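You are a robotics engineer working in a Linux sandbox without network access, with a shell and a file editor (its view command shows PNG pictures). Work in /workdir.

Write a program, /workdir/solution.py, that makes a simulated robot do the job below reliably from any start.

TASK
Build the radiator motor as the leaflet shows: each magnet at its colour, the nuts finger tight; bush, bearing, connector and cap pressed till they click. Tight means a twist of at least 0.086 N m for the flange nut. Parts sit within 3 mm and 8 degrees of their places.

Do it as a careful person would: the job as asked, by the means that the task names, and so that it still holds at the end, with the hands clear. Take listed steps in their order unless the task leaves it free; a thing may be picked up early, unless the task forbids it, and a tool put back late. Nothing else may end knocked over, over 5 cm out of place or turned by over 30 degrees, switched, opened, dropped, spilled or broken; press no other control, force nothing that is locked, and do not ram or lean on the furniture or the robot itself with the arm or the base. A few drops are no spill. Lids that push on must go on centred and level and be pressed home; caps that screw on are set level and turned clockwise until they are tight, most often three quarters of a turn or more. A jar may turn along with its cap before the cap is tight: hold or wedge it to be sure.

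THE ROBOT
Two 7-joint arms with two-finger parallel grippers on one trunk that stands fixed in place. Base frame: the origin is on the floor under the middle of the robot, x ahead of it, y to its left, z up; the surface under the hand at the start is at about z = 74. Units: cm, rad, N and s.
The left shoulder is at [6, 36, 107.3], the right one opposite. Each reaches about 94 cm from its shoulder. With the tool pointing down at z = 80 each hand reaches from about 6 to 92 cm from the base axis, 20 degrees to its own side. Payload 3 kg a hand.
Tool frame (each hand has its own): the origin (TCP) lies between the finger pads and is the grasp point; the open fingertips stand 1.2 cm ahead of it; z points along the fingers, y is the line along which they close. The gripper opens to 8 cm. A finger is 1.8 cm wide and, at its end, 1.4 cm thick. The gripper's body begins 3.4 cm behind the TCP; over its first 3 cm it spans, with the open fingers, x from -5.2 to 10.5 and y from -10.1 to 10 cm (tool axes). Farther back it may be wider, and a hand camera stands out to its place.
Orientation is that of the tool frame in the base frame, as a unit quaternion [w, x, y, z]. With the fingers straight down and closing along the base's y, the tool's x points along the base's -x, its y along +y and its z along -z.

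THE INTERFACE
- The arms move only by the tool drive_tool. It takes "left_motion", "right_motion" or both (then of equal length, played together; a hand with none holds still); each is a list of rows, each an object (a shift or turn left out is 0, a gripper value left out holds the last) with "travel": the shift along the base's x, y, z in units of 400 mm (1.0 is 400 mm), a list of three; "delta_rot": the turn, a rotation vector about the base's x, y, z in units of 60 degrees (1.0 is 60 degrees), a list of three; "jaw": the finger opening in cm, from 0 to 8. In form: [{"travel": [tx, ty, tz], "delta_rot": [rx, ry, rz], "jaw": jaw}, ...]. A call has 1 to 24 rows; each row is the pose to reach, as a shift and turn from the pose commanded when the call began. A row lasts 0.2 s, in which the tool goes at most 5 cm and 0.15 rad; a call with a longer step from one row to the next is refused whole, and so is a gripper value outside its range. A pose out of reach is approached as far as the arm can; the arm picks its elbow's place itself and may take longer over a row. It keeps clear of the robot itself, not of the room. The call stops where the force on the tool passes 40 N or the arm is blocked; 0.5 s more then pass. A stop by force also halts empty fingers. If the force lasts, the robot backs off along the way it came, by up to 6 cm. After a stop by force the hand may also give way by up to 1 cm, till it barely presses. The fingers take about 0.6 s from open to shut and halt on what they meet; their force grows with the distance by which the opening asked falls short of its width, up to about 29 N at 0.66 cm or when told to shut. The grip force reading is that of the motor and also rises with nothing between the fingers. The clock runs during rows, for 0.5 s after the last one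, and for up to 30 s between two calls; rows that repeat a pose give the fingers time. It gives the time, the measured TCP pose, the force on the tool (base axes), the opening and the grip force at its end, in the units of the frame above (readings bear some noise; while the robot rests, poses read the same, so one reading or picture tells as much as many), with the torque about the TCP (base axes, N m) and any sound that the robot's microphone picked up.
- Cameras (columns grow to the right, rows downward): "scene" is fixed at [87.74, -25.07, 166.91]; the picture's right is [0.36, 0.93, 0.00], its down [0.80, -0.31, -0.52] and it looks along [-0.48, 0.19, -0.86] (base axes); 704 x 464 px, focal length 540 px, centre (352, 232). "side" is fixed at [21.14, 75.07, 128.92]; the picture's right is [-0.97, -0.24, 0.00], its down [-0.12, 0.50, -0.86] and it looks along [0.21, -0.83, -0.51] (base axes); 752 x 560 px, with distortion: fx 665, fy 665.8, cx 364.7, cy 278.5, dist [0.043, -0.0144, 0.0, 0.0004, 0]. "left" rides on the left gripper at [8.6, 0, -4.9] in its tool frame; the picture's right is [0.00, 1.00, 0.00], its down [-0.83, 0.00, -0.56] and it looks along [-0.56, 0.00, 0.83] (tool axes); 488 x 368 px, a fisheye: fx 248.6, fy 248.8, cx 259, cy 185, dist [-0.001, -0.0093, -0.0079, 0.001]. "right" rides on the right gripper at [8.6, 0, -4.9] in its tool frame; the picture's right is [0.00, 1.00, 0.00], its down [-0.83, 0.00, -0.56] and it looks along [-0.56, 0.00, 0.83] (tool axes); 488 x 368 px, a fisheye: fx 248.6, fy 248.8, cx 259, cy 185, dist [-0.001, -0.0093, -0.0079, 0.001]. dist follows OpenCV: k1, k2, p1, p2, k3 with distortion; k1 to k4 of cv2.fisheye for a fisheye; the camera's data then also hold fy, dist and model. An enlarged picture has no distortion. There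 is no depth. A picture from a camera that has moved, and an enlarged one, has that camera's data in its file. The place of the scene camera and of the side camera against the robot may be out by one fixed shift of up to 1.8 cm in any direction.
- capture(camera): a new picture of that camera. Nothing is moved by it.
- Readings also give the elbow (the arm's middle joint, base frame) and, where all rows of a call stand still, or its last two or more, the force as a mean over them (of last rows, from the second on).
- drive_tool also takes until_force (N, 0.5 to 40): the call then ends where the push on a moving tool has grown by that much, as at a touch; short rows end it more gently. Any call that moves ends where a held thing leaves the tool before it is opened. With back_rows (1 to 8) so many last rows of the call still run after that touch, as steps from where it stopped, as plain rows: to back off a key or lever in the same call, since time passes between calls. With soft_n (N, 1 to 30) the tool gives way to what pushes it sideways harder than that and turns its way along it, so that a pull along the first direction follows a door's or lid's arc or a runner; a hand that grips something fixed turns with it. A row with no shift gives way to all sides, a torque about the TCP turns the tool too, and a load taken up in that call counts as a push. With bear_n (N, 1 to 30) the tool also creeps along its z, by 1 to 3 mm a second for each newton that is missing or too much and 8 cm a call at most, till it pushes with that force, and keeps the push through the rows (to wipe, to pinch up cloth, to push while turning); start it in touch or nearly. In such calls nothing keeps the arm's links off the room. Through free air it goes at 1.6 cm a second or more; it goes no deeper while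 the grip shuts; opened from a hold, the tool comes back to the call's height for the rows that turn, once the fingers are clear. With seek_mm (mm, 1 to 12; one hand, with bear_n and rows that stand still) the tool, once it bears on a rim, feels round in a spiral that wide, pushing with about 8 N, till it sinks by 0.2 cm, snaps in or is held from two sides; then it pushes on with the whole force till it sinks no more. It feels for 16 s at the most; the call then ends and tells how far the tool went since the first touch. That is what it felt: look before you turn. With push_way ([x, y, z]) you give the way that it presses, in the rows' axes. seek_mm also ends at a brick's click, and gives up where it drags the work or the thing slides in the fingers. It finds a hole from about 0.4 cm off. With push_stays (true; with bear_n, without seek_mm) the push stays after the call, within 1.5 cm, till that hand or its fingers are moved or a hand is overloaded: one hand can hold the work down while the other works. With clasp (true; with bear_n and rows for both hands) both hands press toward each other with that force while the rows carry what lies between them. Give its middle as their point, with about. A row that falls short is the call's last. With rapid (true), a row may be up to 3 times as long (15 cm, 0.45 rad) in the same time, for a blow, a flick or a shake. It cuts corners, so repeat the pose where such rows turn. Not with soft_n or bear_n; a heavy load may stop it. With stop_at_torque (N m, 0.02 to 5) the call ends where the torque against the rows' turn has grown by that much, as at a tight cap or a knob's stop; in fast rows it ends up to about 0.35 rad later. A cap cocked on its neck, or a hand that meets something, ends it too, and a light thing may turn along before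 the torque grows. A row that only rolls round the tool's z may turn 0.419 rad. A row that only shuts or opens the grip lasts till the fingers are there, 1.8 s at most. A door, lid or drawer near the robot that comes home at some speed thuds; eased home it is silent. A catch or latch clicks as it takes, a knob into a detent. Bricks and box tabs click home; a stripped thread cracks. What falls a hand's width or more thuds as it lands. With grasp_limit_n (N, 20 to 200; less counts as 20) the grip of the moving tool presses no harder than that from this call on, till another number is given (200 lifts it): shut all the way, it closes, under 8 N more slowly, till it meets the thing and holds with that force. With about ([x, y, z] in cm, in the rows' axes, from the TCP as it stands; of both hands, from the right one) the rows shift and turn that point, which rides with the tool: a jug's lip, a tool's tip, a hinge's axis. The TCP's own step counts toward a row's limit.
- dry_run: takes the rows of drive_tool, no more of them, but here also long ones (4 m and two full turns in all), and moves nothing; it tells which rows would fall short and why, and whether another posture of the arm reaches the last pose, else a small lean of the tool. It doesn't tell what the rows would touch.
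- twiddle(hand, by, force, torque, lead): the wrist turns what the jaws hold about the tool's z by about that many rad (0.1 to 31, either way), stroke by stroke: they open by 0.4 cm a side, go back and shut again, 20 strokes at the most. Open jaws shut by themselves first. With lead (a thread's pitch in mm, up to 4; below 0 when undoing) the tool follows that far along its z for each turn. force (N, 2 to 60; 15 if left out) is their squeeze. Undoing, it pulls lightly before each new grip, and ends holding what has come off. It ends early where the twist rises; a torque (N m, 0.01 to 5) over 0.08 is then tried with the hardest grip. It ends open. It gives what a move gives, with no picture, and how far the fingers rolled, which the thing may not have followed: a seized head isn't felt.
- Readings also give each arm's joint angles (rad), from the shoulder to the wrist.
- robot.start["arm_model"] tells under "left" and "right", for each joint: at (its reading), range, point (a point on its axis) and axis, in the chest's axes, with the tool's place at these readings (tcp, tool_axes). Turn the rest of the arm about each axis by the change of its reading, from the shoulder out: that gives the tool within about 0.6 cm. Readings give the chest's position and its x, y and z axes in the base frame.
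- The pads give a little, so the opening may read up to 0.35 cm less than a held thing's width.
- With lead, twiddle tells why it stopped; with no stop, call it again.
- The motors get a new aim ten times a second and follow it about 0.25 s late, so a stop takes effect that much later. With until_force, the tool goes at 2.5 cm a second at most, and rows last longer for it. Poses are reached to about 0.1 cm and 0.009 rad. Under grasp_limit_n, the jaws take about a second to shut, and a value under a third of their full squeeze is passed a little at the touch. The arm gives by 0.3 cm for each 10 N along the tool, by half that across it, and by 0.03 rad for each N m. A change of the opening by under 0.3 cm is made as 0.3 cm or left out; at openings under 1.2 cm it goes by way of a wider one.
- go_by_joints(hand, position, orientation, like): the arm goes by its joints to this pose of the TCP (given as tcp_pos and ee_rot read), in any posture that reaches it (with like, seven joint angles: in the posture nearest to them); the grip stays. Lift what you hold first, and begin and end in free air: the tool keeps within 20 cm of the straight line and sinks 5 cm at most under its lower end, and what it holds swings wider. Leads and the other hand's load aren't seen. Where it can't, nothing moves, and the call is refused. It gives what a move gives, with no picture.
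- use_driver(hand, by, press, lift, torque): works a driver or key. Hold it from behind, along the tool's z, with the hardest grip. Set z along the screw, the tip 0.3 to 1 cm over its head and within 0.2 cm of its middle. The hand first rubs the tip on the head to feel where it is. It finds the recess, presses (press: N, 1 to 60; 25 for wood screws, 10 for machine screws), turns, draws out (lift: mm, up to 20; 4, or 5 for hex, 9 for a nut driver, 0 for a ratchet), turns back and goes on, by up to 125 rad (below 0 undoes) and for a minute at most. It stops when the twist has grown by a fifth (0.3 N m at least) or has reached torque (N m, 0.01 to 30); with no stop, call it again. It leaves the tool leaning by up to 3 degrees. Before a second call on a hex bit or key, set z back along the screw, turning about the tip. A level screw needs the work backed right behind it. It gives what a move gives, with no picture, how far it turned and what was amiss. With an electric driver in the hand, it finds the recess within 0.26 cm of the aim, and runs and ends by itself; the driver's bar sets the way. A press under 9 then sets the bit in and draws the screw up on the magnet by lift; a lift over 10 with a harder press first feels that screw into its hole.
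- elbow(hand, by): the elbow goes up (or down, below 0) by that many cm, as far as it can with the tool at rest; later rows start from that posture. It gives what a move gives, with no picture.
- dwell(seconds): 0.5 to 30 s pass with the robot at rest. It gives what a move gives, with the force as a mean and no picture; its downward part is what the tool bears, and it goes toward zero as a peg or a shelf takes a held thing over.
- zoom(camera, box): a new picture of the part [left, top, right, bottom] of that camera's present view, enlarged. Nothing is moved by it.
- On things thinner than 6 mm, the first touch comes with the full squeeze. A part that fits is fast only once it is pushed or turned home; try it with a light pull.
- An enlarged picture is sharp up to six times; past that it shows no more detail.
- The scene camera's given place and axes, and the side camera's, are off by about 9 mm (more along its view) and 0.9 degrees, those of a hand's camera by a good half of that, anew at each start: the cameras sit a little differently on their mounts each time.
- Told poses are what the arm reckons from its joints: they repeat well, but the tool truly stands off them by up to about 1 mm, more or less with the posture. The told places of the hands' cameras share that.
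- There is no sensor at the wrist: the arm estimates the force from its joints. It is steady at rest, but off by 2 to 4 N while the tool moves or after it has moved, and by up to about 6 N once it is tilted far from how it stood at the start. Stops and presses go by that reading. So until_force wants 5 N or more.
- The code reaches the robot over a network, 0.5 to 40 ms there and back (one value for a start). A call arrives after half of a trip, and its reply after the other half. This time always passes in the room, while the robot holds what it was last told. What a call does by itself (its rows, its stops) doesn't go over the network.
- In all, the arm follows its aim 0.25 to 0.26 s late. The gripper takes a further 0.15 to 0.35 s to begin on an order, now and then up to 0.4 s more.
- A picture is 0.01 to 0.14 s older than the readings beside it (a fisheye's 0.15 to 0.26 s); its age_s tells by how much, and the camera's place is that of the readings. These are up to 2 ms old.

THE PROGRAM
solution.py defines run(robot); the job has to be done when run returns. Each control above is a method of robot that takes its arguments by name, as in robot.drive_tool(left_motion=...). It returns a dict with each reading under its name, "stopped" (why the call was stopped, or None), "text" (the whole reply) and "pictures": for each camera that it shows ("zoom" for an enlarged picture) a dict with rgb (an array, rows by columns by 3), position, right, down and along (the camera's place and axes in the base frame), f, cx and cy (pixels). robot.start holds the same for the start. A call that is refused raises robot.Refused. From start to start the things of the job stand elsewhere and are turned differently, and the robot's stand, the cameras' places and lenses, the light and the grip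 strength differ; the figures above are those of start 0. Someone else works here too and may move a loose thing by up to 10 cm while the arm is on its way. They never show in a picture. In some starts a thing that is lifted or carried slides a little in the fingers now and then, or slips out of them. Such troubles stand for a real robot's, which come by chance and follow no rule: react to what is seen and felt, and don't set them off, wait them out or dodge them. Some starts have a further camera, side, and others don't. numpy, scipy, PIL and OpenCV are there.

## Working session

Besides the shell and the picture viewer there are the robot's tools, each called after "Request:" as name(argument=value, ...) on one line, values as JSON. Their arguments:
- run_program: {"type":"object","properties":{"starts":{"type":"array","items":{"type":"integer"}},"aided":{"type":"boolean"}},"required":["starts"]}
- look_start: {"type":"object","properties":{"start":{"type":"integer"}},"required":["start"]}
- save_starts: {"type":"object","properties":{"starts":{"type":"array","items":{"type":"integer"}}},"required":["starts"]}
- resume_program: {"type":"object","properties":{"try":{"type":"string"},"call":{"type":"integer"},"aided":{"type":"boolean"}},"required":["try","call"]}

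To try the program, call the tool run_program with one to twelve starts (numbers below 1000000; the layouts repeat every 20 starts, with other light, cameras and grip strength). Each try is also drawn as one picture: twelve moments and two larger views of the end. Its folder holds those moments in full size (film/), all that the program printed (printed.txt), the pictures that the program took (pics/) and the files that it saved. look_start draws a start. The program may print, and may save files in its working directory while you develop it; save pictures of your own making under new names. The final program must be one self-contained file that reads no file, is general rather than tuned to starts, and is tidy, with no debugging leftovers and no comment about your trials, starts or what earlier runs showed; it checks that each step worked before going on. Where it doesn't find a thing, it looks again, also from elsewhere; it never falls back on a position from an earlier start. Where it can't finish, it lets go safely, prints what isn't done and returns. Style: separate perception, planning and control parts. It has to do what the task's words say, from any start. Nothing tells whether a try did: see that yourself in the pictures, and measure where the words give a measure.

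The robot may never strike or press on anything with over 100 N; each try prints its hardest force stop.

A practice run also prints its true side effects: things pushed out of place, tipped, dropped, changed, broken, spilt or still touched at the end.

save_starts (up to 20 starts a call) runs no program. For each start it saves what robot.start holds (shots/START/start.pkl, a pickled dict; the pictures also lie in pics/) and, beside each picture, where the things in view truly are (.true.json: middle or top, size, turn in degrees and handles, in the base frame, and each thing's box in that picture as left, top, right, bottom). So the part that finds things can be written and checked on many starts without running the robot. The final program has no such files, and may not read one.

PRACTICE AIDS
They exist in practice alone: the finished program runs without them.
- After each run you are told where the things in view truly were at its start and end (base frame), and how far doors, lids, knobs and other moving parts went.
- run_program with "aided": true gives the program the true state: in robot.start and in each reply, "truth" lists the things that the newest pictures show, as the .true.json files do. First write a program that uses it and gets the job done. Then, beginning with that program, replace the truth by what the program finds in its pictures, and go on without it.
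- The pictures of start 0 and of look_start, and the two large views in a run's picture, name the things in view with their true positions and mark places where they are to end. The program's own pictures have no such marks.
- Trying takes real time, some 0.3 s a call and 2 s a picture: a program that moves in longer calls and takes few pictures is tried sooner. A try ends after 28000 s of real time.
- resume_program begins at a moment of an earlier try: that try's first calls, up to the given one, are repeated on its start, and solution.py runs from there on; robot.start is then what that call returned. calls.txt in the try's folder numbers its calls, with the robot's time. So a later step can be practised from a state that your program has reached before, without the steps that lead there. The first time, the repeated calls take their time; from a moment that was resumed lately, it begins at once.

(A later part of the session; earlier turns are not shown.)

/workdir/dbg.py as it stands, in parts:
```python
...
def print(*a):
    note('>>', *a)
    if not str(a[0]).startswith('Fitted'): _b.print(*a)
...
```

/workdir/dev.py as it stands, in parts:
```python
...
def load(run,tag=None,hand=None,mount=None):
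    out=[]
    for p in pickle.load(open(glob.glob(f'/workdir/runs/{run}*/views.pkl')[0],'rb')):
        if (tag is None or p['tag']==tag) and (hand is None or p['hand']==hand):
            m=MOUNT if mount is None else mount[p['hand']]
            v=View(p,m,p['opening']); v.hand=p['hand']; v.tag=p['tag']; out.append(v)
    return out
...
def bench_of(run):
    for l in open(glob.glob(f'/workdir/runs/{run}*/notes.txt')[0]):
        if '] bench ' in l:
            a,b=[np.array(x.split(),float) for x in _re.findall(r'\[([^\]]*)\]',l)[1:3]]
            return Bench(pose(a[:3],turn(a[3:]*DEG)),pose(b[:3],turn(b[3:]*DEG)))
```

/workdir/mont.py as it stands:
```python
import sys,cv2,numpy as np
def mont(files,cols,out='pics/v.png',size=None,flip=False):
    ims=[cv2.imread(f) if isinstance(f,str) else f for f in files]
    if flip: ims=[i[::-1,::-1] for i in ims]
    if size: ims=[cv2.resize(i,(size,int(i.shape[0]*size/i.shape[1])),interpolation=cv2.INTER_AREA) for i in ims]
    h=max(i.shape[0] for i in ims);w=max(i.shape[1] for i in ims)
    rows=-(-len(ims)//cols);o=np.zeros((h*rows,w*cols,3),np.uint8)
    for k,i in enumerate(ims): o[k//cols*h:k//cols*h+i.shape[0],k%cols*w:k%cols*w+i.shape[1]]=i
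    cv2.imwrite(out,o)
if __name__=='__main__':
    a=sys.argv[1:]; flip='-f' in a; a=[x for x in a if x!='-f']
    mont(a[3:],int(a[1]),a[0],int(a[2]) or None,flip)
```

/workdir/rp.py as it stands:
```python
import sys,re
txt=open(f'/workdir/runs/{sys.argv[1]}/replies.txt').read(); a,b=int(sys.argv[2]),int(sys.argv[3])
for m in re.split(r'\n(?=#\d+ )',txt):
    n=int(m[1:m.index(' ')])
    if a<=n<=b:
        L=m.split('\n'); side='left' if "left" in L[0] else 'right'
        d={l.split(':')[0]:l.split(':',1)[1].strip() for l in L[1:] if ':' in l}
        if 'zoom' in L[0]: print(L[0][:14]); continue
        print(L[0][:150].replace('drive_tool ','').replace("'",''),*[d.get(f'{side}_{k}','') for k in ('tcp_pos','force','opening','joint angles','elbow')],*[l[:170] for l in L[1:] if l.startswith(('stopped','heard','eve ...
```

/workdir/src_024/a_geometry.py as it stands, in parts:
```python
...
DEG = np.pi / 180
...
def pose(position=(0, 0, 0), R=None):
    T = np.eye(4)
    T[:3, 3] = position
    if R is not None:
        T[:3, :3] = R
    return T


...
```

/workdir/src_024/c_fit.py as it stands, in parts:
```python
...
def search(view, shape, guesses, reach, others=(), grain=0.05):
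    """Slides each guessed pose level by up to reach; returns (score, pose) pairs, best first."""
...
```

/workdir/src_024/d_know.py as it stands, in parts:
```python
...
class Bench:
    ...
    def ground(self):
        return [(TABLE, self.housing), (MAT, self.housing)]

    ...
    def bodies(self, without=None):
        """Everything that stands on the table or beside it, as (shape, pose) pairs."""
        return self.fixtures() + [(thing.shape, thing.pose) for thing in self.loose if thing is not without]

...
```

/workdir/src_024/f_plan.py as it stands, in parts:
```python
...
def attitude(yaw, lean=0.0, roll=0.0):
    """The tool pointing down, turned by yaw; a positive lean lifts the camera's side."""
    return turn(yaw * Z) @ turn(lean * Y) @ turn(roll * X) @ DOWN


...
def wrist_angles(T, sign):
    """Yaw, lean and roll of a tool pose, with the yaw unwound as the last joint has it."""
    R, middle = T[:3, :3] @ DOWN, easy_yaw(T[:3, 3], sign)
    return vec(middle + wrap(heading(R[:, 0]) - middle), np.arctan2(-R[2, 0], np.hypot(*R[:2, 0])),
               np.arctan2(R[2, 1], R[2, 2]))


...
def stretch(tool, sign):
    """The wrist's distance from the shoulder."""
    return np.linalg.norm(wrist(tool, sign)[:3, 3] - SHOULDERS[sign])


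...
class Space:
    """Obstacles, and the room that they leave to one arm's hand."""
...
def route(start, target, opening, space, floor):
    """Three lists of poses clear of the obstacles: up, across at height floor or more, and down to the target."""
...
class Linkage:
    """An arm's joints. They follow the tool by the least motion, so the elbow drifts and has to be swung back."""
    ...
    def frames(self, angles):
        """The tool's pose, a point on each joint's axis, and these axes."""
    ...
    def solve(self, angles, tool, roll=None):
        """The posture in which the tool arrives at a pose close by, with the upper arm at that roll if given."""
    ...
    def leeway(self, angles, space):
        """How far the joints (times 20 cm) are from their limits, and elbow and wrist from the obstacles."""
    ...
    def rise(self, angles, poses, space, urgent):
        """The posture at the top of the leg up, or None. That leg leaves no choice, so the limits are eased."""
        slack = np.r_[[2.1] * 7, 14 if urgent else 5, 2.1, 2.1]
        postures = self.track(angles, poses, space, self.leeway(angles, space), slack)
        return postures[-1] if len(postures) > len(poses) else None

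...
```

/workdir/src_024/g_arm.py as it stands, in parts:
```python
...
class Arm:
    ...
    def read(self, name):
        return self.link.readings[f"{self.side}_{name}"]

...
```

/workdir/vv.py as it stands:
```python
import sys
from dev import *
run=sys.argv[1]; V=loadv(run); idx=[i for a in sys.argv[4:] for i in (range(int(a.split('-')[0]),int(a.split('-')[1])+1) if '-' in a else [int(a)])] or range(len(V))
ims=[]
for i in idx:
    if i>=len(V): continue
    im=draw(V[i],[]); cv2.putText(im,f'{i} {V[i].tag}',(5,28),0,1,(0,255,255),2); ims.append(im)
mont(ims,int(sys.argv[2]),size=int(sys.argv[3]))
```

View /workdir/runs/025_start133/film.png

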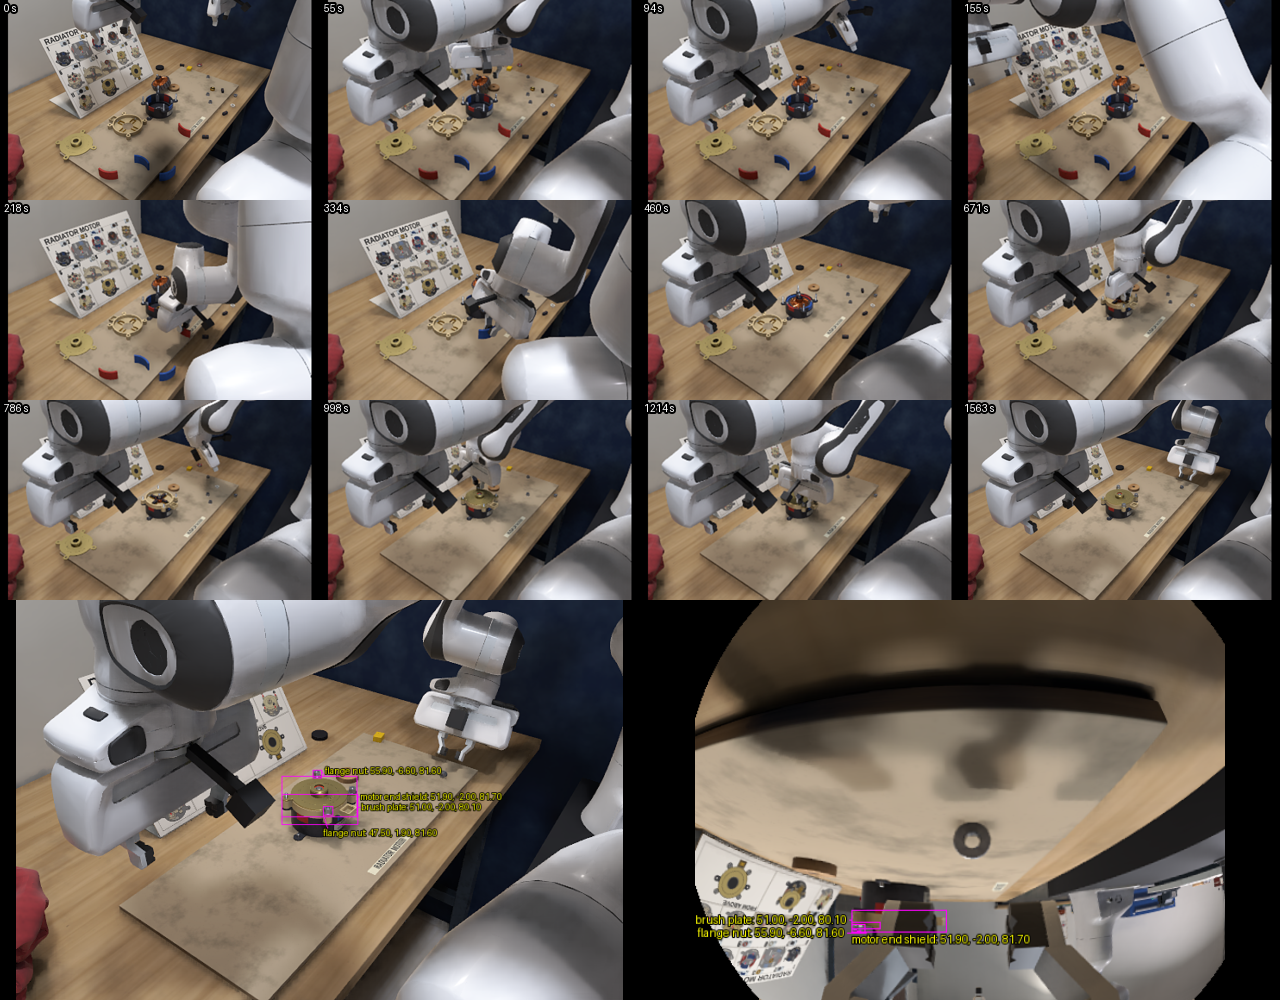

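```bash
cd /workdir && export OMP_NUM_THREADS=1 && grep -n "\] bench" runs/025_start133/notes.txt; python3 rp.py 025_start133 798 805 | cut -c1-200 | grep -v "^left\|moment\|grasp_force" | head -70; grep -n "def bench_of" -A12 dev.py; cat > t36.py <<'P'
from dev import *
start=pickle.load(open('shots/10/start.pkl','rb'))
L=Linkage(start['arm_model']['right'],pose(start['chest position']),-1); print(L.low,L.high)
b=bench_of('025_start133'); H=b.housing
q=np.array([1.09,0.41,-1.09,2.71,1.42,0.94,-2.82])
S=L.frames(q)[0]; T=pose((40,-38,104),attitude(0)); print(S[:3,3],wrist_angles(S,-1)/DEG,stretch(S,-1))
legs=route(S,T,8,Space(b.bodies(),-1),H[2,3]+12); print('legs',legs and [len(l) for l in legs])
room=Space(b.bodies()+b.ground(),-1); print(L.leeway(q,room).round(1))
print('rise',L.rise(q,legs[0],room,True))
for t in sum(legs,[])[:24]:
    q=L.solve(q,t)
    if q is None: print('none'); break
    print('  ',t[:3,3].round(1),(wrist_angles(t,-1)/DEG).round(),q.round(2),np.minimum(L.leeway(q,room),9).round(1),round(stretch(t,-1),1))
P
python3 t36.py
```

```text
7:[37 v9] bench [52.18 -2.05 75.03  0.    0.   -0.09] [71.58 -2.79 74.58  0.    0.   -2.06] [ 0.05 -0.15  0.19] [1.5707963267948966, 4.71238898038469]
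#798 {right_motion: (2, [0.0, 0.0, 0.0], 0.3591984972730733), grasp_limit_n: 200} [33.81, -29.32, 75.83] [-2.6, -2.2, 0.4] 1.38 [0.469, 0.379, -0.244, 2.59, 0.271, 0.853, -0.037] [24.01, -29.09, 133.6
#799 {right_motion: (6, [0.0, 0.0, 12.0], None)} [33.8, -29.36, 87.8] [-3.2, -1.0, -0.1] 1.38 [0.478, -0.009, -0.3, 2.637, 0.101, 1.166, 0.106] [13.89, -34.7, 139.0]
#800 go_by_joints {hand: right, position: [33.8, -29.36, 87.82932309127311], orientation: [-0.3219127734559892, 0.0, 0.9467434672758437, -0.00 [33.81, -29.36, 87.79] [-3.2, -1.1, -0.2] 1.38 [0.478, -0
#801 {right_motion: (18, [7.35, -1.97, 0.04], None)} [41.17, -31.29, 87.94] [0.1, -0.8, -2.7] 1.38 [1.035, -0.257, -1.107, 2.824, 0.651, 0.564, -2.203] [10.1, -43.59, 138.8]
#802 {right_motion: (8, [-1.03, 0.16, -9.74], None)} [40.15, -31.15, 78.13] [-2.0, -2.5, -0.6] 1.38 [1.079, 0.459, -1.005, 2.691, 1.511, 0.939, -2.845] [20.6, -23.51, 133.71]
#803 {right_motion: (6, [-0.01, 0.02, -1.43], None), until_force: 7} [40.13, -31.13, 76.7] [-1.6, 0.0, -0.1] 1.38 [1.035, 0.518, -0.949, 2.67, 1.564, 0.963, -2.882] [21.92, -22.41, 132.39]
#804 {right_motion: (2, [0.0, 0.0, 0.0], 2.3591984972730735)} [40.14, -31.13, 76.7] [-1.6, 0.0, -0.2] 2.39 [1.035, 0.518, -0.949, 2.67, 1.564, 0.963, -2.882] [21.92, -22.41, 132.39]
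#805 {right_motion: (4, [-0.0, -1.86, 2.97], None)} [40.17, -33.03, 79.67] [-3.6, 0.4, -1.2] 2.39 [1.094, 0.41, -1.091, 2.705, 1.417, 0.935, -2.824] [19.89, -25.1, 134.81]
113:def bench_of(run):
114-    for l in open(glob.glob(f'/workdir/runs/{run}*/notes.txt')[0]):
115-        if '] bench ' in l:
116-            a,b=[np.array(x.split(),float) for x in _re.findall(r'\[([^\]]*)\]',l)[1:3]]
117-            return Bench(pose(a[:3],turn(a[3:]*DEG)),pose(b[:3],turn(b[3:]*DEG)))
[-2.862 -1.728 -2.862  0.105 -2.862 -0.576 -3.648] [2.862 1.728 2.862 3.037 2.862 3.124 2.077]
[ 39.928 -33.041  79.64 ] [ 89.029 -32.304   0.579] 27.63186447816516
legs [7, 16, 0]
[34.  25.  34.   6.7 27.4 29.7 15.2  0.2 23.4  1. ]
rise None
   [ 39.9 -33.   80.8] [ 89. -32.   1.] [ 1.14  0.35 -1.15  2.73  1.36  0.91 -2.78] [ 9.   9.   9.   6.4  9.   9.   9.  -1.   9.   1. ] 27.3
   [ 39.9 -33.   81.6] [ 89. -32.   1.] [ 1.17  0.31 -1.19  2.74  1.32  0.89 -2.75] [ 9.   9.   9.   6.2  9.   9.   9.  -1.8  9.   1. ] 27.1
   [ 39.9 -33.   82.6] [ 89. -32.   1.] [ 1.24  0.24 -1.27  2.75  1.25  0.84 -2.7 ] [ 9.   9.   9.   5.9  9.   9.   9.  -3.3  9.   1. ] 26.8
   [ 40.1 -33.1  83.5] [ 89. -32.   1.] [ 1.3   0.17 -1.34  2.76  1.19  0.8  -2.65] [ 9.   9.   9.   5.7  9.   9.   9.  -4.9  9.   1. ] 26.8
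   [ 40.3 -33.1  84.8] [ 89. -32.   1.] [ 1.58  0.14 -1.63  2.77  1.12  0.8  -2.6 ] [  9.    9.    9.    5.5   9.    9.    9.  -10.7   9.    1. ] 26.8
   [ 40.5 -33.2  86.3] [ 89. -32.   1.] [ 1.72  0.25 -1.78  2.76  1.15  0.91 -2.59] [  9.    9.    9.    5.7   9.    9.    9.  -13.6   9.    1. ] 26.9
   [ 40.7 -33.2  87. ] [ 89. -32.   1.] [ 1.76  0.29 -1.83  2.76  1.16  0.96 -2.59] [  9.    9.    9.    5.7   9.    9.    9.  -14.5   9.    1. ] 27.0
   [ 40.7 -33.2  87. ] [ 89. -32.   1.] [ 1.76  0.29 -1.83  2.76  1.16  0.96 -2.59] [  9.    9.    9.    5.7   9.    9.    9.  -14.5   9.    1. ] 27.0
   [ 41.1 -33.5  87.6] [ 86. -31.   1.] [ 1.79  0.33 -1.85  2.76  1.19  0.97 -2.55] [  9.    9.    9.    5.7   9.    9.    9.  -15.    9.    1. ] 26.8
   [ 41.9 -33.9  88.3] [ 82. -30.   1.] [ 1.82  0.38 -1.88  2.76  1.22  0.97 -2.49] [  9.    9.    9.    5.8   9.    9.    9.  -15.5   9.    1. ] 26.8
   [ 43.  -34.5  89.6] [ 75. -27.   0.] [ 1.86  0.46 -1.9   2.75  1.25  0.97 -2.37] [  9.    9.    9.    5.8   9.    9.    9.  -16.1   9.    1. ] 26.8
   [ 43.8 -35.   90.9] [ 68. -25.   0.] [ 1.89  0.54 -1.93  2.75  1.27  0.97 -2.23] [  9.    9.    9.    5.9   9.    9.    9.  -16.5   9.    1. ] 26.8
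   [ 44.4 -35.4  92.3] [ 62. -22.   0.] [ 1.92  0.61 -1.95  2.75  1.27  0.98 -2.09] [  9.    9.    9.    5.9   9.    9.    9.  -16.9   9.    1. ] 26.8
   [ 44.6 -35.8  93.6] [ 55. -20.   0.] [ 1.95  0.69 -1.97  2.75  1.26  0.99 -1.93] [  9.    9.    9.    5.9   9.    9.    9.  -17.3   9.    1. ] 26.8
   [ 44.6 -36.   94.9] [ 48. -17.   0.] [ 1.98  0.77 -1.99  2.76  1.23  1.01 -1.77] [  9.    9.    9.    5.8   9.    9.    9.  -17.7   9.    1. ] 26.8
   [ 44.2 -36.3  96.2] [ 41. -15.   0.] [ 2.    0.84 -2.01  2.76  1.19  1.04 -1.61] [  9.    9.    9.    5.7   9.    9.    9.  -18.2   9.    1. ] 26.8
   [ 43.4 -36.5  97.5] [ 34. -12.   0.] [ 2.03  0.92 -2.04  2.77  1.14  1.09 -1.45] [  9.    9.    9.    5.6   9.    9.    9.  -18.8   9.    1. ] 26.8
   [ 42.4 -36.7  98.8] [ 27. -10.   0.] [ 2.05  1.   -2.08  2.77  1.09  1.15 -1.3 ] [  9.    9.    9.    5.5   9.    9.    9.  -19.5   9.    1. ] 26.8
   [ 41.  -37.  100.1] [21. -7.  0.] [ 2.06  1.07 -2.12  2.78  1.02  1.23 -1.16] [  9.    9.    9.    5.4   9.    9.    9.  -20.3   9.    1. ] 26.8
   [ 40.1 -37.3 101.4] [14. -5.  0.] [ 2.05  1.12 -2.15  2.76  0.96  1.3  -1.02] [  9.    9.    9.    5.7   9.    9.    9.  -20.9   9.    1. ] 27.5
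   [ 40.1 -37.6 102.7] [ 7. -2.  0.] [ 2.01  1.14 -2.16  2.72  0.91  1.36 -0.9 ] [  9.    9.    9.    6.5   9.    9.    9.  -21.2   9.    1. ] 29.0
   [ 40.  -37.9 103.5] [ 2. -1.  0.] [ 1.98  1.14 -2.17  2.69  0.88  1.41 -0.83] [  9.    9.    9.    7.2   9.    9.    9.  -21.3   9.    1. ] 30.1
   [ 40. -38. 104.] [ 0. -0.  0.] [ 1.96  1.14 -2.17  2.67  0.86  1.43 -0.79] [  9.    9.    9.    7.5   9.    9.    9.  -21.4   9.    1. ] 30.7
```

```bash
cd /workdir && cat > t37.py <<'P'
import re,glob,numpy as np
np.set_printoptions(precision=2,suppress=True,linewidth=200)
n=0
for d in sorted(glob.glob('runs/02*_*')):
    try: N=open(d+'/notes.txt').read(); R=open(d+'/replies.txt').read()
    except OSError: continue
    rep={int(b.split()[0]):b for b in R.split('\n#')[1:] if b.split()[0].isdigit()}
    for l in N.split('\n'):
        if '] swung' in l:
            c=int(l[1:].split()[0]); side=l.split()[3]
            g=lambda k,name: np.array(eval(re.search(side+'_'+name+r': (.*)',rep[k])[1]))
            k=c-1
            while side+'_joint' not in rep[k]: k-=1
            q0,q1=g(k,'joint angles'),g(c,'joint angles'); dq=np.array(re.findall(r'\[([^\]]*)\]',l)[3].split(),float); like=q1-dq; n+=1
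            if np.abs(dq).max()>0.06 or np.abs(like-q0).max()<0.33: print(d[5:],c,'from',q0,'wanted',like-q0,'got',q1-q0,'elbow',np.linalg.norm(g(c,'elbow')-g(k,'elbow')).round(1))
print(n)
P
python3 t37.py | awk 'NR<=60'; grep -h drift runs/02[2-5]*/notes.txt | cut -c1-170 | sort -k5 -n -r | head -12; grep -n -A16 "^#800 " runs/025_start133/replies.txt | cut -c1-400
```

```text
020_start71 196 from [-1.5  -0.4   2.15  2.37  0.57  0.62  0.18] wanted [-0.28  0.11  0.27  0.02 -0.23 -0.06  0.17] got [-0.2   0.09  0.19  0.02 -0.18 -0.05  0.13] elbow 3.5
020_start71 233 from [-1.4   0.26  2.02  2.75 -0.46  0.55 -1.51] wanted [-0.38 -0.1   0.42  0.01  0.24 -0.05 -0.17] got [-0.27 -0.08  0.3   0.01  0.18 -0.04 -0.13] elbow 3.5
020_start73 682 from [ 0.68  0.02 -0.43  2.61 -0.01  1.21 -0.01] wanted [ 1.    0.12 -0.99 -0.    0.11  0.01 -0.11] got [ 0.9   0.09 -0.89 -0.    0.09  0.01 -0.08] elbow 3.1
020_start74 718 from [ 0.67  0.05 -0.01  2.69 -0.16  0.28  0.46] wanted [ 1.29  0.08 -1.21  0.    0.42  0.01 -0.31] got [ 1.22  0.08 -1.14 -0.    0.39  0.02 -0.28] elbow 4.5
020_start77 502 from [ 0.77  0.38 -0.95  2.47  1.33  1.36  0.41] wanted [-0.3  -0.1   0.3   0.01 -0.08 -0.11  0.03] got [-0.3  -0.1   0.3   0.01 -0.08 -0.11  0.03] elbow 4.2
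020_start77 1116 from [ 2.25  0.46 -1.16  2.76  1.06 -0.04  0.09] wanted [ 0.09  0.16 -0.06 -0.06  0.33  0.14 -0.24] got [ 0.06  0.11 -0.03 -0.05  0.28  0.1  -0.21] elbow 3.6
020_start77 1125 from [ 1.83  0.35 -1.21  2.43  0.61  0.92 -3.  ] wanted [-0.23 -0.13  0.22  0.02 -0.16 -0.07  0.12] got [-0.32 -0.16  0.31  0.02 -0.2  -0.08  0.15] elbow 5.7
020_start77 1134 from [ 1.27  0.44 -1.1   2.45  1.22  1.43  0.34] wanted [-0.19 -0.11  0.19  0.01 -0.07 -0.11  0.04] got [-0.25 -0.13  0.25  0.01 -0.09 -0.13  0.05] elbow 4.9
020_start77 1161 from [ 1.45  0.36 -0.71  2.3   0.42  0.61  0.39] wanted [ 0.25  0.11 -0.25 -0.02  0.22  0.08 -0.15] got [ 0.21  0.08 -0.21 -0.01  0.17  0.06 -0.12] elbow 3.6
020_start78 200 from [ 1.36 -0.37 -1.05  2.84 -0.6   0.59  0.86] wanted [-0.24  0.09  0.29  0.02  0.21 -0.05 -0.15] got [-0.3   0.1   0.35  0.02  0.25 -0.06 -0.18] elbow 4.8
020_start78 224 from [ 1.34 -0.37 -1.04  2.84 -0.6   0.58 -0.19] wanted [-0.29  0.1   0.33  0.01  0.25 -0.06 -0.18] got [-0.33  0.11  0.38  0.02  0.27 -0.07 -0.19] elbow 5.2
021_start76 67 from [-0.28 -0.15 -0.13  2.4  -0.12  1.37 -0.15] wanted [ 0.22 -0.01 -0.22 -0.   -0.03  0.    0.03] got [ 0.17 -0.01 -0.17 -0.   -0.02  0.    0.02] elbow 0.7
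021_start84 590 from [ 0.99  0.36 -0.23  2.15  0.16  0.63 -0.92] wanted [-0.23 -0.01  0.23  0.   -0.14 -0.01  0.09] got [-0.25 -0.01  0.25  0.   -0.15 -0.01  0.1 ] elbow 2.8
021_start85 455 from [ 0.97  0.37 -0.31  2.2   0.23  0.6   0.49] wanted [-0.31 -0.04  0.3   0.01 -0.2   0.01  0.14] got [-0.31 -0.04  0.3   0.   -0.2   0.01  0.14] elbow 3.5
021_start87 166 from [-0.14 -0.07 -0.12  2.7  -0.13  1.   -0.12] wanted [-0.46 -0.    0.47  0.    0.04 -0.   -0.04] got [-0.38 -0.    0.39  0.    0.03 -0.   -0.03] elbow 0.9
021_start87 182 from [-0.15 -0.1  -0.01  2.81  0.64  0.59 -2.29] wanted [ 0.33 -0.02 -0.34  0.   -0.06 -0.02  0.05] got [ 0.25 -0.01 -0.26  0.   -0.05 -0.01  0.03] elbow 0.9
021_start87 371 from [-0.19 -0.63  0.13  2.75  0.09  1.02 -0.13] wanted [ 0.14  0.01 -0.13  0.   -0.09 -0.    0.07] got [ 0.12  0.01 -0.11  0.   -0.08 -0.    0.06] elbow 2.3
021_start87 678 from [ 1.05  0.3  -0.21  2.25  0.11  0.6  -0.18] wanted [-0.21 -0.01  0.21  0.   -0.11 -0.    0.07] got [-0.21 -0.01  0.2   0.   -0.11 -0.    0.08] elbow 1.8
021_start87 725 from [ 0.55 -0.    0.13  2.66 -0.11  0.97 -0.12] wanted [-0.22 -0.01  0.22  0.    0.    0.01 -0.  ] got [ 0.   -0.01  0.    0.    0.    0.01 -0.  ] elbow 0.4
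021_start87 825 from [-0.33 -0.64  0.26  2.74  0.18  1.03 -0.21] wanted [ 0.27  0.02 -0.26  0.   -0.18 -0.01  0.15] got [ 0.27  0.02 -0.26  0.   -0.18 -0.01  0.15] elbow 5.3
021_start95 584 from [ 0.73  0.51  0.04  1.89 -0.03  0.72 -0.78] wanted [-0.3   0.03  0.32 -0.   -0.24  0.02  0.16] got [-0.3   0.03  0.32 -0.   -0.24  0.02  0.16] elbow 4.3
021_start98 219 from [ 0.94  0.43 -0.25  2.07  0.18  0.65 -0.99] wanted [-0.25 -0.01  0.26  0.   -0.17 -0.01  0.12] got [-0.23 -0.01  0.24  0.   -0.16 -0.01  0.11] elbow 2.9
021_start98 349 from [ 1.1   0.42 -0.32  2.12  0.24  0.64 -0.96] wanted [-0.32 -0.04  0.32  0.   -0.21  0.01  0.15] got [-0.35 -0.04  0.35  0.   -0.23  0.01  0.16] elbow 4.2
021_start98 369 from [-0.24  0.02  0.62  2.65 -0.02  0.47 -0.53] wanted [ 0.62 -0.   -0.62  0.    0.03 -0.   -0.02] got [ 0.43 -0.   -0.43  0.    0.02 -0.   -0.02] elbow 0.3
021_start98 474 from [-0.55  0.07  0.31  2.6  -0.04  0.48 -0.72] wanted [ 0.31 -0.   -0.31  0.    0.04  0.   -0.03] got [ 0.23 -0.   -0.23  0.    0.03  0.   -0.02] elbow 0.6
021_start98 796 from [ 0.24  0.05 -0.49  2.66  0.28  1.26 -0.  ] wanted [-0.5  -0.02  0.49  0.   -0.02 -0.    0.02] got [-0.25 -0.01  0.25  0.   -0.01 -0.    0.01] elbow 0.4
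022_start100 453 from [-0.27 -0.64  0.21  2.75  0.14  1.02 -0.17] wanted [ 0.21  0.01 -0.21  0.   -0.14 -0.01  0.12] got [ 0.21  0.01 -0.2   0.   -0.14 -0.01  0.12] elbow 4.2
022_start101 335 from [ 0.13 -0.    0.67  2.74 -0.3   0.31 -2.06] wanted [ 0.67  0.   -0.67  0.   -0.    0.    0.  ] got [ 0.  0.  0.  0. -0.  0.  0.] elbow 0.0
022_start101 560 from [-0.32 -0.64  0.26  2.74  0.18  1.03 -0.21] wanted [ 0.26  0.02 -0.26  0.   -0.18 -0.01  0.15] got [ 0.27  0.02 -0.27  0.   -0.18 -0.01  0.15] elbow 5.5
022_start101 1208 from [ 1.03  0.19 -0.25  2.44  0.1   0.52  0.7 ] wanted [-0.26 -0.01  0.24  0.   -0.1   0.    0.07] got [-0.26 -0.01  0.25  0.   -0.1   0.    0.07] elbow 1.6
022_start102 353 from [-0.12  0.02  0.72  2.69 -0.04  0.44 -0.94] wanted [ 0.72 -0.   -0.72  0.    0.03  0.   -0.02] got [ 0.42 -0.   -0.42  0.    0.02  0.   -0.01] elbow 0.3
022_start102 507 from [-0.04  0.01  0.63  2.69 -0.01  0.44 -0.96] wanted [ 0.64  0.   -0.63  0.    0.02  0.   -0.02] got [0. 0. 0. 0. 0. 0. 0.] elbow 0.1
022_start102 528 from [-0.07  0.02  0.66  2.68 -0.01  0.45 -0.96] wanted [ 0.66 -0.   -0.66  0.    0.02  0.   -0.02] got [ 0.45 -0.   -0.45  0.    0.02  0.   -0.02] elbow 0.2
022_start102 685 from [-0.07  0.01  0.67  2.69 -0.03  0.45 -0.95] wanted [ 0.67  0.   -0.67  0.    0.02  0.   -0.02] got [ 0.  0.  0.  0. -0.  0.  0.] elbow 0.1
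022_start102 729 from [-0.27  0.01  0.87  2.69 -0.02  0.44 -0.95] wanted [ 0.44  0.   -0.43  0.    0.01  0.   -0.01] got [0. 0. 0. 0. 0. 0. 0.] elbow 0.0
022_start102 730 from [-0.27  0.01  0.87  2.69 -0.02  0.44 -0.95] wanted [ 0.87  0.   -0.86  0.    0.01 -0.   -0.01] got [ 0.  0. -0.  0. -0. -0.  0.] elbow 0.0
022_start102 751 from [-0.42  0.03  1.02  2.68 -0.05  0.45 -0.93] wanted [ 0.52 -0.01 -0.5   0.    0.03 -0.   -0.03] got [ 0.3  -0.01 -0.29  0.    0.02 -0.   -0.02] elbow 0.3
022_start102 752 from [-0.13  0.02  0.72  2.68 -0.03  0.45 -0.95] wanted [ 0.73 -0.   -0.72 -0.    0.03  0.   -0.02] got [ 0.44 -0.   -0.43 -0.    0.02  0.   -0.01] elbow 0.3
022_start106 22 from [-0.21 -0.63  0.15  2.75  0.1   1.02 -0.14] wanted [ 0.14  0.01 -0.14  0.   -0.1  -0.    0.08] got [ 0.14  0.01 -0.14  0.   -0.1  -0.    0.08] elbow 2.9
022_start106 587 from [-0.02  0.02  0.51  2.62 -0.23  0.76 -0.38] wanted [ 0.51 -0.   -0.51  0.    0.02 -0.   -0.01] got [ 0.43 -0.   -0.43  0.    0.02 -0.   -0.01] elbow 0.4
022_start76 228 from [ 0.38 -0.02 -0.23  2.62 -0.12  1.03 -0.12] wanted [-0.22  0.    0.23  0.    0.    0.    0.  ] got [0. 0. 0. 0. 0. 0. 0.] elbow 0.0
022_start76 383 from [ 1.01  0.38 -0.26  2.19  0.17  0.6   0.62] wanted [-0.26 -0.03  0.26  0.   -0.17  0.01  0.11] got [-0.26 -0.03  0.26  0.   -0.18  0.01  0.12] elbow 3.0
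022_start87 185 from [-0.13 -0.11 -0.02  2.82  0.64  0.59 -2.29] wanted [ 0.31 -0.01 -0.33  0.01 -0.06 -0.03  0.04] got [ 0.25 -0.01 -0.26  0.01 -0.05 -0.02  0.04] elbow 1.1
022_start87 363 from [-0.17 -0.63  0.12  2.75  0.08  1.02 -0.11] wanted [ 0.12  0.   -0.12  0.   -0.08 -0.    0.07] got [ 0.12  0.   -0.11  0.   -0.08 -0.    0.07] elbow 2.3
022_start87 498 from [ 1.1   0.53 -0.33  1.94  0.24  0.71 -2.49] wanted [-0.31 -0.05  0.33  0.01 -0.25 -0.01  0.16] got [-0.34 -0.04  0.35  0.   -0.27  0.    0.17] elbow 5.0
022_start87 694 from [ 1.07  0.3  -0.23  2.25  0.1   0.59 -0.19] wanted [-0.23 -0.01  0.23  0.   -0.12 -0.    0.09] got [-0.21 -0.01  0.21  0.   -0.11 -0.    0.08] elbow 2.0
022_start87 700 from [ 0.49  0.05 -0.28  2.62 -0.48  0.85 -0.49] wanted [-0.28 -0.03  0.28  0.   -0.01  0.02 -0.01] got [ 0.   -0.03  0.    0.    0.    0.02 -0.01] elbow 0.8
022_start87 992 from [ 0.79  0.35  0.12  2.17 -0.08  0.62 -2.2 ] wanted [-0.24  0.01  0.23  0.   -0.14  0.02  0.1 ] got [-0.26  0.02  0.26 -0.01 -0.15  0.02  0.1 ] elbow 2.9
023_start102 575 from [ 0.94  0.44 -0.25  2.04  0.16  0.68  0.85] wanted [-0.25 -0.01  0.25  0.   -0.17 -0.01  0.12] got [-0.24 -0.01  0.25  0.   -0.17 -0.01  0.12] elbow 3.0
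023_start103 367 from [ 0.53  0.28  0.49  2.31 -0.26  1.09 -0.04] wanted [-0.21  0.02  0.21 -0.   -0.06  0.03  0.05] got [-0.19  0.02  0.19 -0.   -0.05  0.03  0.04] elbow 1.7
023_start103 495 from [ 0.47  0.04 -0.39  2.62 -0.11  0.97 -0.14] wanted [-0.4  -0.03  0.39 -0.   -0.02  0.02  0.02] got [-0.   -0.02  0.   -0.   -0.01  0.02  0.01] elbow 0.8
023_start103 593 from [-0.15  0.24  0.19  2.33 -0.08  0.57  0.13] wanted [ 0.2  -0.01 -0.19  0.    0.08  0.   -0.06] got [ 0.19 -0.01 -0.18  0.    0.08  0.   -0.06] elbow 1.4
023_start103 686 from [ 1.07  0.23 -0.3   2.37  0.14  0.56 -0.4 ] wanted [-0.31 -0.01  0.29  0.   -0.12 -0.01  0.08] got [-0.33 -0.01  0.31  0.   -0.14 -0.01  0.1 ] elbow 2.3
023_start108 549 from [ 0.85  0.29 -0.05  2.29 -0.12  0.49  0.89] wanted [ 0.31  0.02 -0.3   0.    0.19  0.   -0.14] got [ 0.33  0.02 -0.32  0.    0.2   0.   -0.15] elbow 3.2
023_start108 632 from [ 0.91  0.36 -0.15  2.16  0.09  0.63 -0.87] wanted [-0.16 -0.    0.15  0.   -0.09 -0.    0.06] got [-0.16 -0.    0.15  0.   -0.09 -0.    0.06] elbow 1.7
023_start109 21 from [-0.21 -0.63  0.15  2.75  0.1   1.02 -0.14] wanted [ 0.15  0.01 -0.15  0.   -0.1  -0.    0.08] got [ 0.14  0.01 -0.14  0.   -0.1  -0.    0.08] elbow 2.9
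023_start109 638 from [-0.29 -0.64  0.22  2.75  0.16  1.03 -0.2 ] wanted [ 0.23  0.01 -0.23  0.   -0.15 -0.01  0.13] got [ 0.21  0.01 -0.21  0.   -0.15 -0.01  0.12] elbow 4.3
023_start121 392 from [-0.07  0.04  0.41  2.62 -0.07  0.48  0.59] wanted [ 0.42 -0.   -0.41 -0.    0.04  0.   -0.02] got [ 0.31 -0.   -0.31 -0.    0.03  0.   -0.02] elbow 0.5
024_start119 20 from [-0.23 -0.63  0.17  2.74  0.11  1.03 -0.15] wanted [ 0.17  0.01 -0.17  0.   -0.12 -0.01  0.1 ] got [ 0.17  0.01 -0.17  0.   -0.12 -0.01  0.1 ] elbow 3.5
024_start119 313 from [-0.23 -0.63  0.17  2.75  0.12  1.02 -0.15] wanted [ 0.18  0.01 -0.17  0.   -0.12 -0.01  0.1 ] got [ 0.18  0.01 -0.17  0.   -0.12 -0.01  0.1 ] elbow 3.5
[731 v128] drift left 7.3 [-0.01  0.39  0.71  2.17 -0.37  1.2   0.04] [ 0.68  0.3   0.    2.18 -0.12  1.14 -0.16]
[686 v122] drift left 5.7 [ 0.12  0.36  0.58  2.17 -0.31  1.18 -0.01] [ 0.68  0.3   0.    2.18 -0.12  1.14 -0.16]
[508 v98] drift left 5.4 [ 0.14  0.36  0.55  2.17 -0.3   1.18 -0.01] [ 0.68  0.3  -0.    2.18 -0.12  1.14 -0.16]
[336 v90] drift left 4.9 [ 0.35  0.3   0.61  2.26 -0.5   1.11 -0.25] [ 0.92  0.25  0.04  2.27 -0.32  1.06 -0.38]
[689 v141] drift right 4.4 [ 1.08  0.23 -0.62  2.38 -0.16  0.99 -0.48] [ 0.41  0.18  0.05  2.38 -0.32  1.02 -0.36]
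[354 v77] drift left 2.5 [ 0.41  0.32  0.27  2.17 -0.21  1.16 -0.09] [ 0.68  0.3  -0.    2.18 -0.12  1.14 -0.16]
[753 v131] drift left 2.4 [ 0.43  0.31  0.26  2.17 -0.2   1.16 -0.09] [ 0.69  0.3  -0.    2.18 -0.12  1.14 -0.16]
[102 v35] drift right 2.4 [ 0.22  0.29  0.27  2.23 -0.36  1.09 -0.31] [ 0.51  0.28 -0.02  2.23 -0.28  1.08 -0.37]
[529 v101] drift left 1.8 [ 0.49  0.31  0.2   2.18 -0.18  1.15 -0.11] [ 0.69  0.3  -0.    2.18 -0.12  1.14 -0.16]
12251:#800 go_by_joints {'hand': 'right', 'position': [33.8, -29.36, 87.82932309127311], 'orientation': [-0.3219127734559892, 0.0, 0.9467434672758437, -0.006998103770782372], 'like': [0.17449271755039875, -0.012740501777505155, 0.0, 2.637484081608876, 0.09785214244332192, 1.1677991833545671, 0.10729850458234878]}
12252-t: 1552.6
12253-left_tcp_pos: [39.92, 38.13, 103.86]
12254-left_ee_rot: [0.001, -0.002, 1.0, -0.003]
12255-left_force: [1.4, -0.3, -1.2]
12256-left_moment: [0.04, 0.12, -0.04]
12257-left_opening: 7.98
12258-left_grasp_force: 0.1
12259-left_joint angles: [0.265, -0.658, -0.325, 2.747, -0.223, 1.035, 0.122]
12260-left_elbow: [-6.02, 42.01, 137.11]
12261-right_tcp_pos: [33.81, -29.36, 87.79]
12262-right_ee_rot: [-0.322, 0.0, 0.947, -0.006]
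12263-right_force: [-3.2, -1.1, -0.2]
12264-right_moment: [0.24, -0.03, -0.3]
12265-right_opening: 1.38
12266-right_grasp_force: 30.2
12267-right_joint angles: [0.478, -0.007, -0.3, 2.637, 0.101, 1.164, 0.106]
```

```bash
cd /workdir && export OMP_NUM_THREADS=1 && grep -v "no way" runs/025_start133/notes.txt | awk -F'[][ ]' '$2>=455 && $2<=550' | cut -c1-150 | grep -E "down|CHECK|held|Fitted|>>|two|shut"; grep -v "no way" runs/025_start138/notes.txt | awk -F'[][ ]' '$2>=355 && $2<=415' | cut -c1-150 | grep -E "down|CHECK|held|Fitted|>>|two|shut"; python3 vv.py 025_start133 4 420 112 113 114 115 118 119 120 123; cp pics/v.png pics/v1.png; python3 vv.py 025_start138 4 420 86 88 89 90
```

```text
[459 v109] two brush [ 56.13 -28.09  75.     0.     0.   149.73] [ 0.01  0.02 -0.01  0.    0.   -0.01] 0.8
[463 v109] shut 0.81 21.1 [-0.8 -0.7  1. ]
[468 v110] held [-0.03  0.08 -0.04] [ 0.87 -1.03  0.19] 0.69
[476 v111] down 0 [0.09 0.01 0.05] [-1.4 -0.9  0.3] 0.81
[479 v112] CHECK brush [0.07 0.01 0.34 0.08 3.76 4.53] 0.61
[483 v113] CHECK2 brush [ 0.12 -0.14  0.23 -9.35 -5.72 -0.31] 0.6
[483 v113] >> The brush does not sit right yet.
[487 v114] two brush [  49.85   -2.03   79.94   11.2     5.13 -178.61] [-0.24  0.13  0.05  6.09 12.74  2.32] 0.72
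[492 v115] two brush [  49.7    -2.05   79.87    0.93    1.51 -179.74] [ 0.16  0.02 -0.05  2.31 -6.58 -0.76] 0.78
[498 v115] shut 0.81 21.6 [-0.7 -1.1  0.8]
[503 v116] held [0.02 0.01 0.06] [ 1.96  0.14 -0.63] 0.71
[511 v117] down 0 [0.01 0.04 0.11] [-2.6 -4.6  1.5] 0.81
[514 v118] CHECK brush [ 0.05 -0.11  0.32 -3.25  5.11 -0.75] 0.76
[517 v119] CHECK2 brush [ 0.06 -0.1   0.34 -4.31  4.1  -0.79] 0.74
[517 v119] >> The brush does not sit right yet.
[521 v120] two brush [ 49.67  -1.93  79.94  -5.69  -7.33 178.83] [-0.01  0.04 -0.18 -0.36 -0.53  0.15] 0.74
[529 v120] shut 0.81 22.0 [-0.5 -0.6 -0.2]
[534 v121] held [ 0.09 -0.03  0.13] [4.62 2.93 0.28] 0.66
[540 v122] down 0 [-0.03  0.01  0.18] [-1.8 -2.4  4.1] 0.81
[544 v123] CHECK brush [ 0.06 -0.04  0.17 -1.42 -0.13 -1.96] 0.68
[544 v123] >> Fitted: brush.
[357 v85] two brush [26.09 -4.45 74.1   0.    0.   22.8 ] [ 0.02 -0.01  0.05  0.    0.    0.16] 0.88
[363 v85] shut 0.8 24.9 [ 1.1 -1.1  3.2]
[368 v86] held [ 0.   -0.04 -0.02] [-0.56 -1.28 -0.14] 0.78
[377 v87] down 0 [ 0.04 -0.03  0.06] [ 1.2 -1.3  3.5] 0.8
[380 v88] CHECK brush [-0.04  0.13  0.11  7.84  0.25  0.44] 0.65
[384 v89] CHECK2 brush [-0.29  0.07  0.6   4.82 15.5  -0.25] 0.52
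[384 v89] >> The brush does not sit right yet.
[388 v90] two brush [47.12 -4.5  79.89  4.8   2.63 89.34] [  0.39  -0.03  -0.29  -0.07 -16.84   0.65] 0.78
[393 v91] two brush [47.14 -4.76 80.07 -8.06 14.81 89.04] [-0.26 -0.01  0.18 -0.49 15.95 -0.45] 0.7
[398 v92] two brush [47.13 -4.45 79.83  6.37  1.15 89.96] [  0.37  -0.    -0.16   0.46 -17.87   1.17] 0.77
[403 v93] two brush [47.13 -4.44 79.86  6.39  1.06 89.24] [ 0.01  0.01  0.03 -0.06 -0.11 -0.72] 0.7
[408 v93] shut 0.8 22.8 [ 2.9 -0.8  0.6]
[413 v94] held [ 0.12 -0.04  0.06] [1.66 2.84 1.47] 0.75
```

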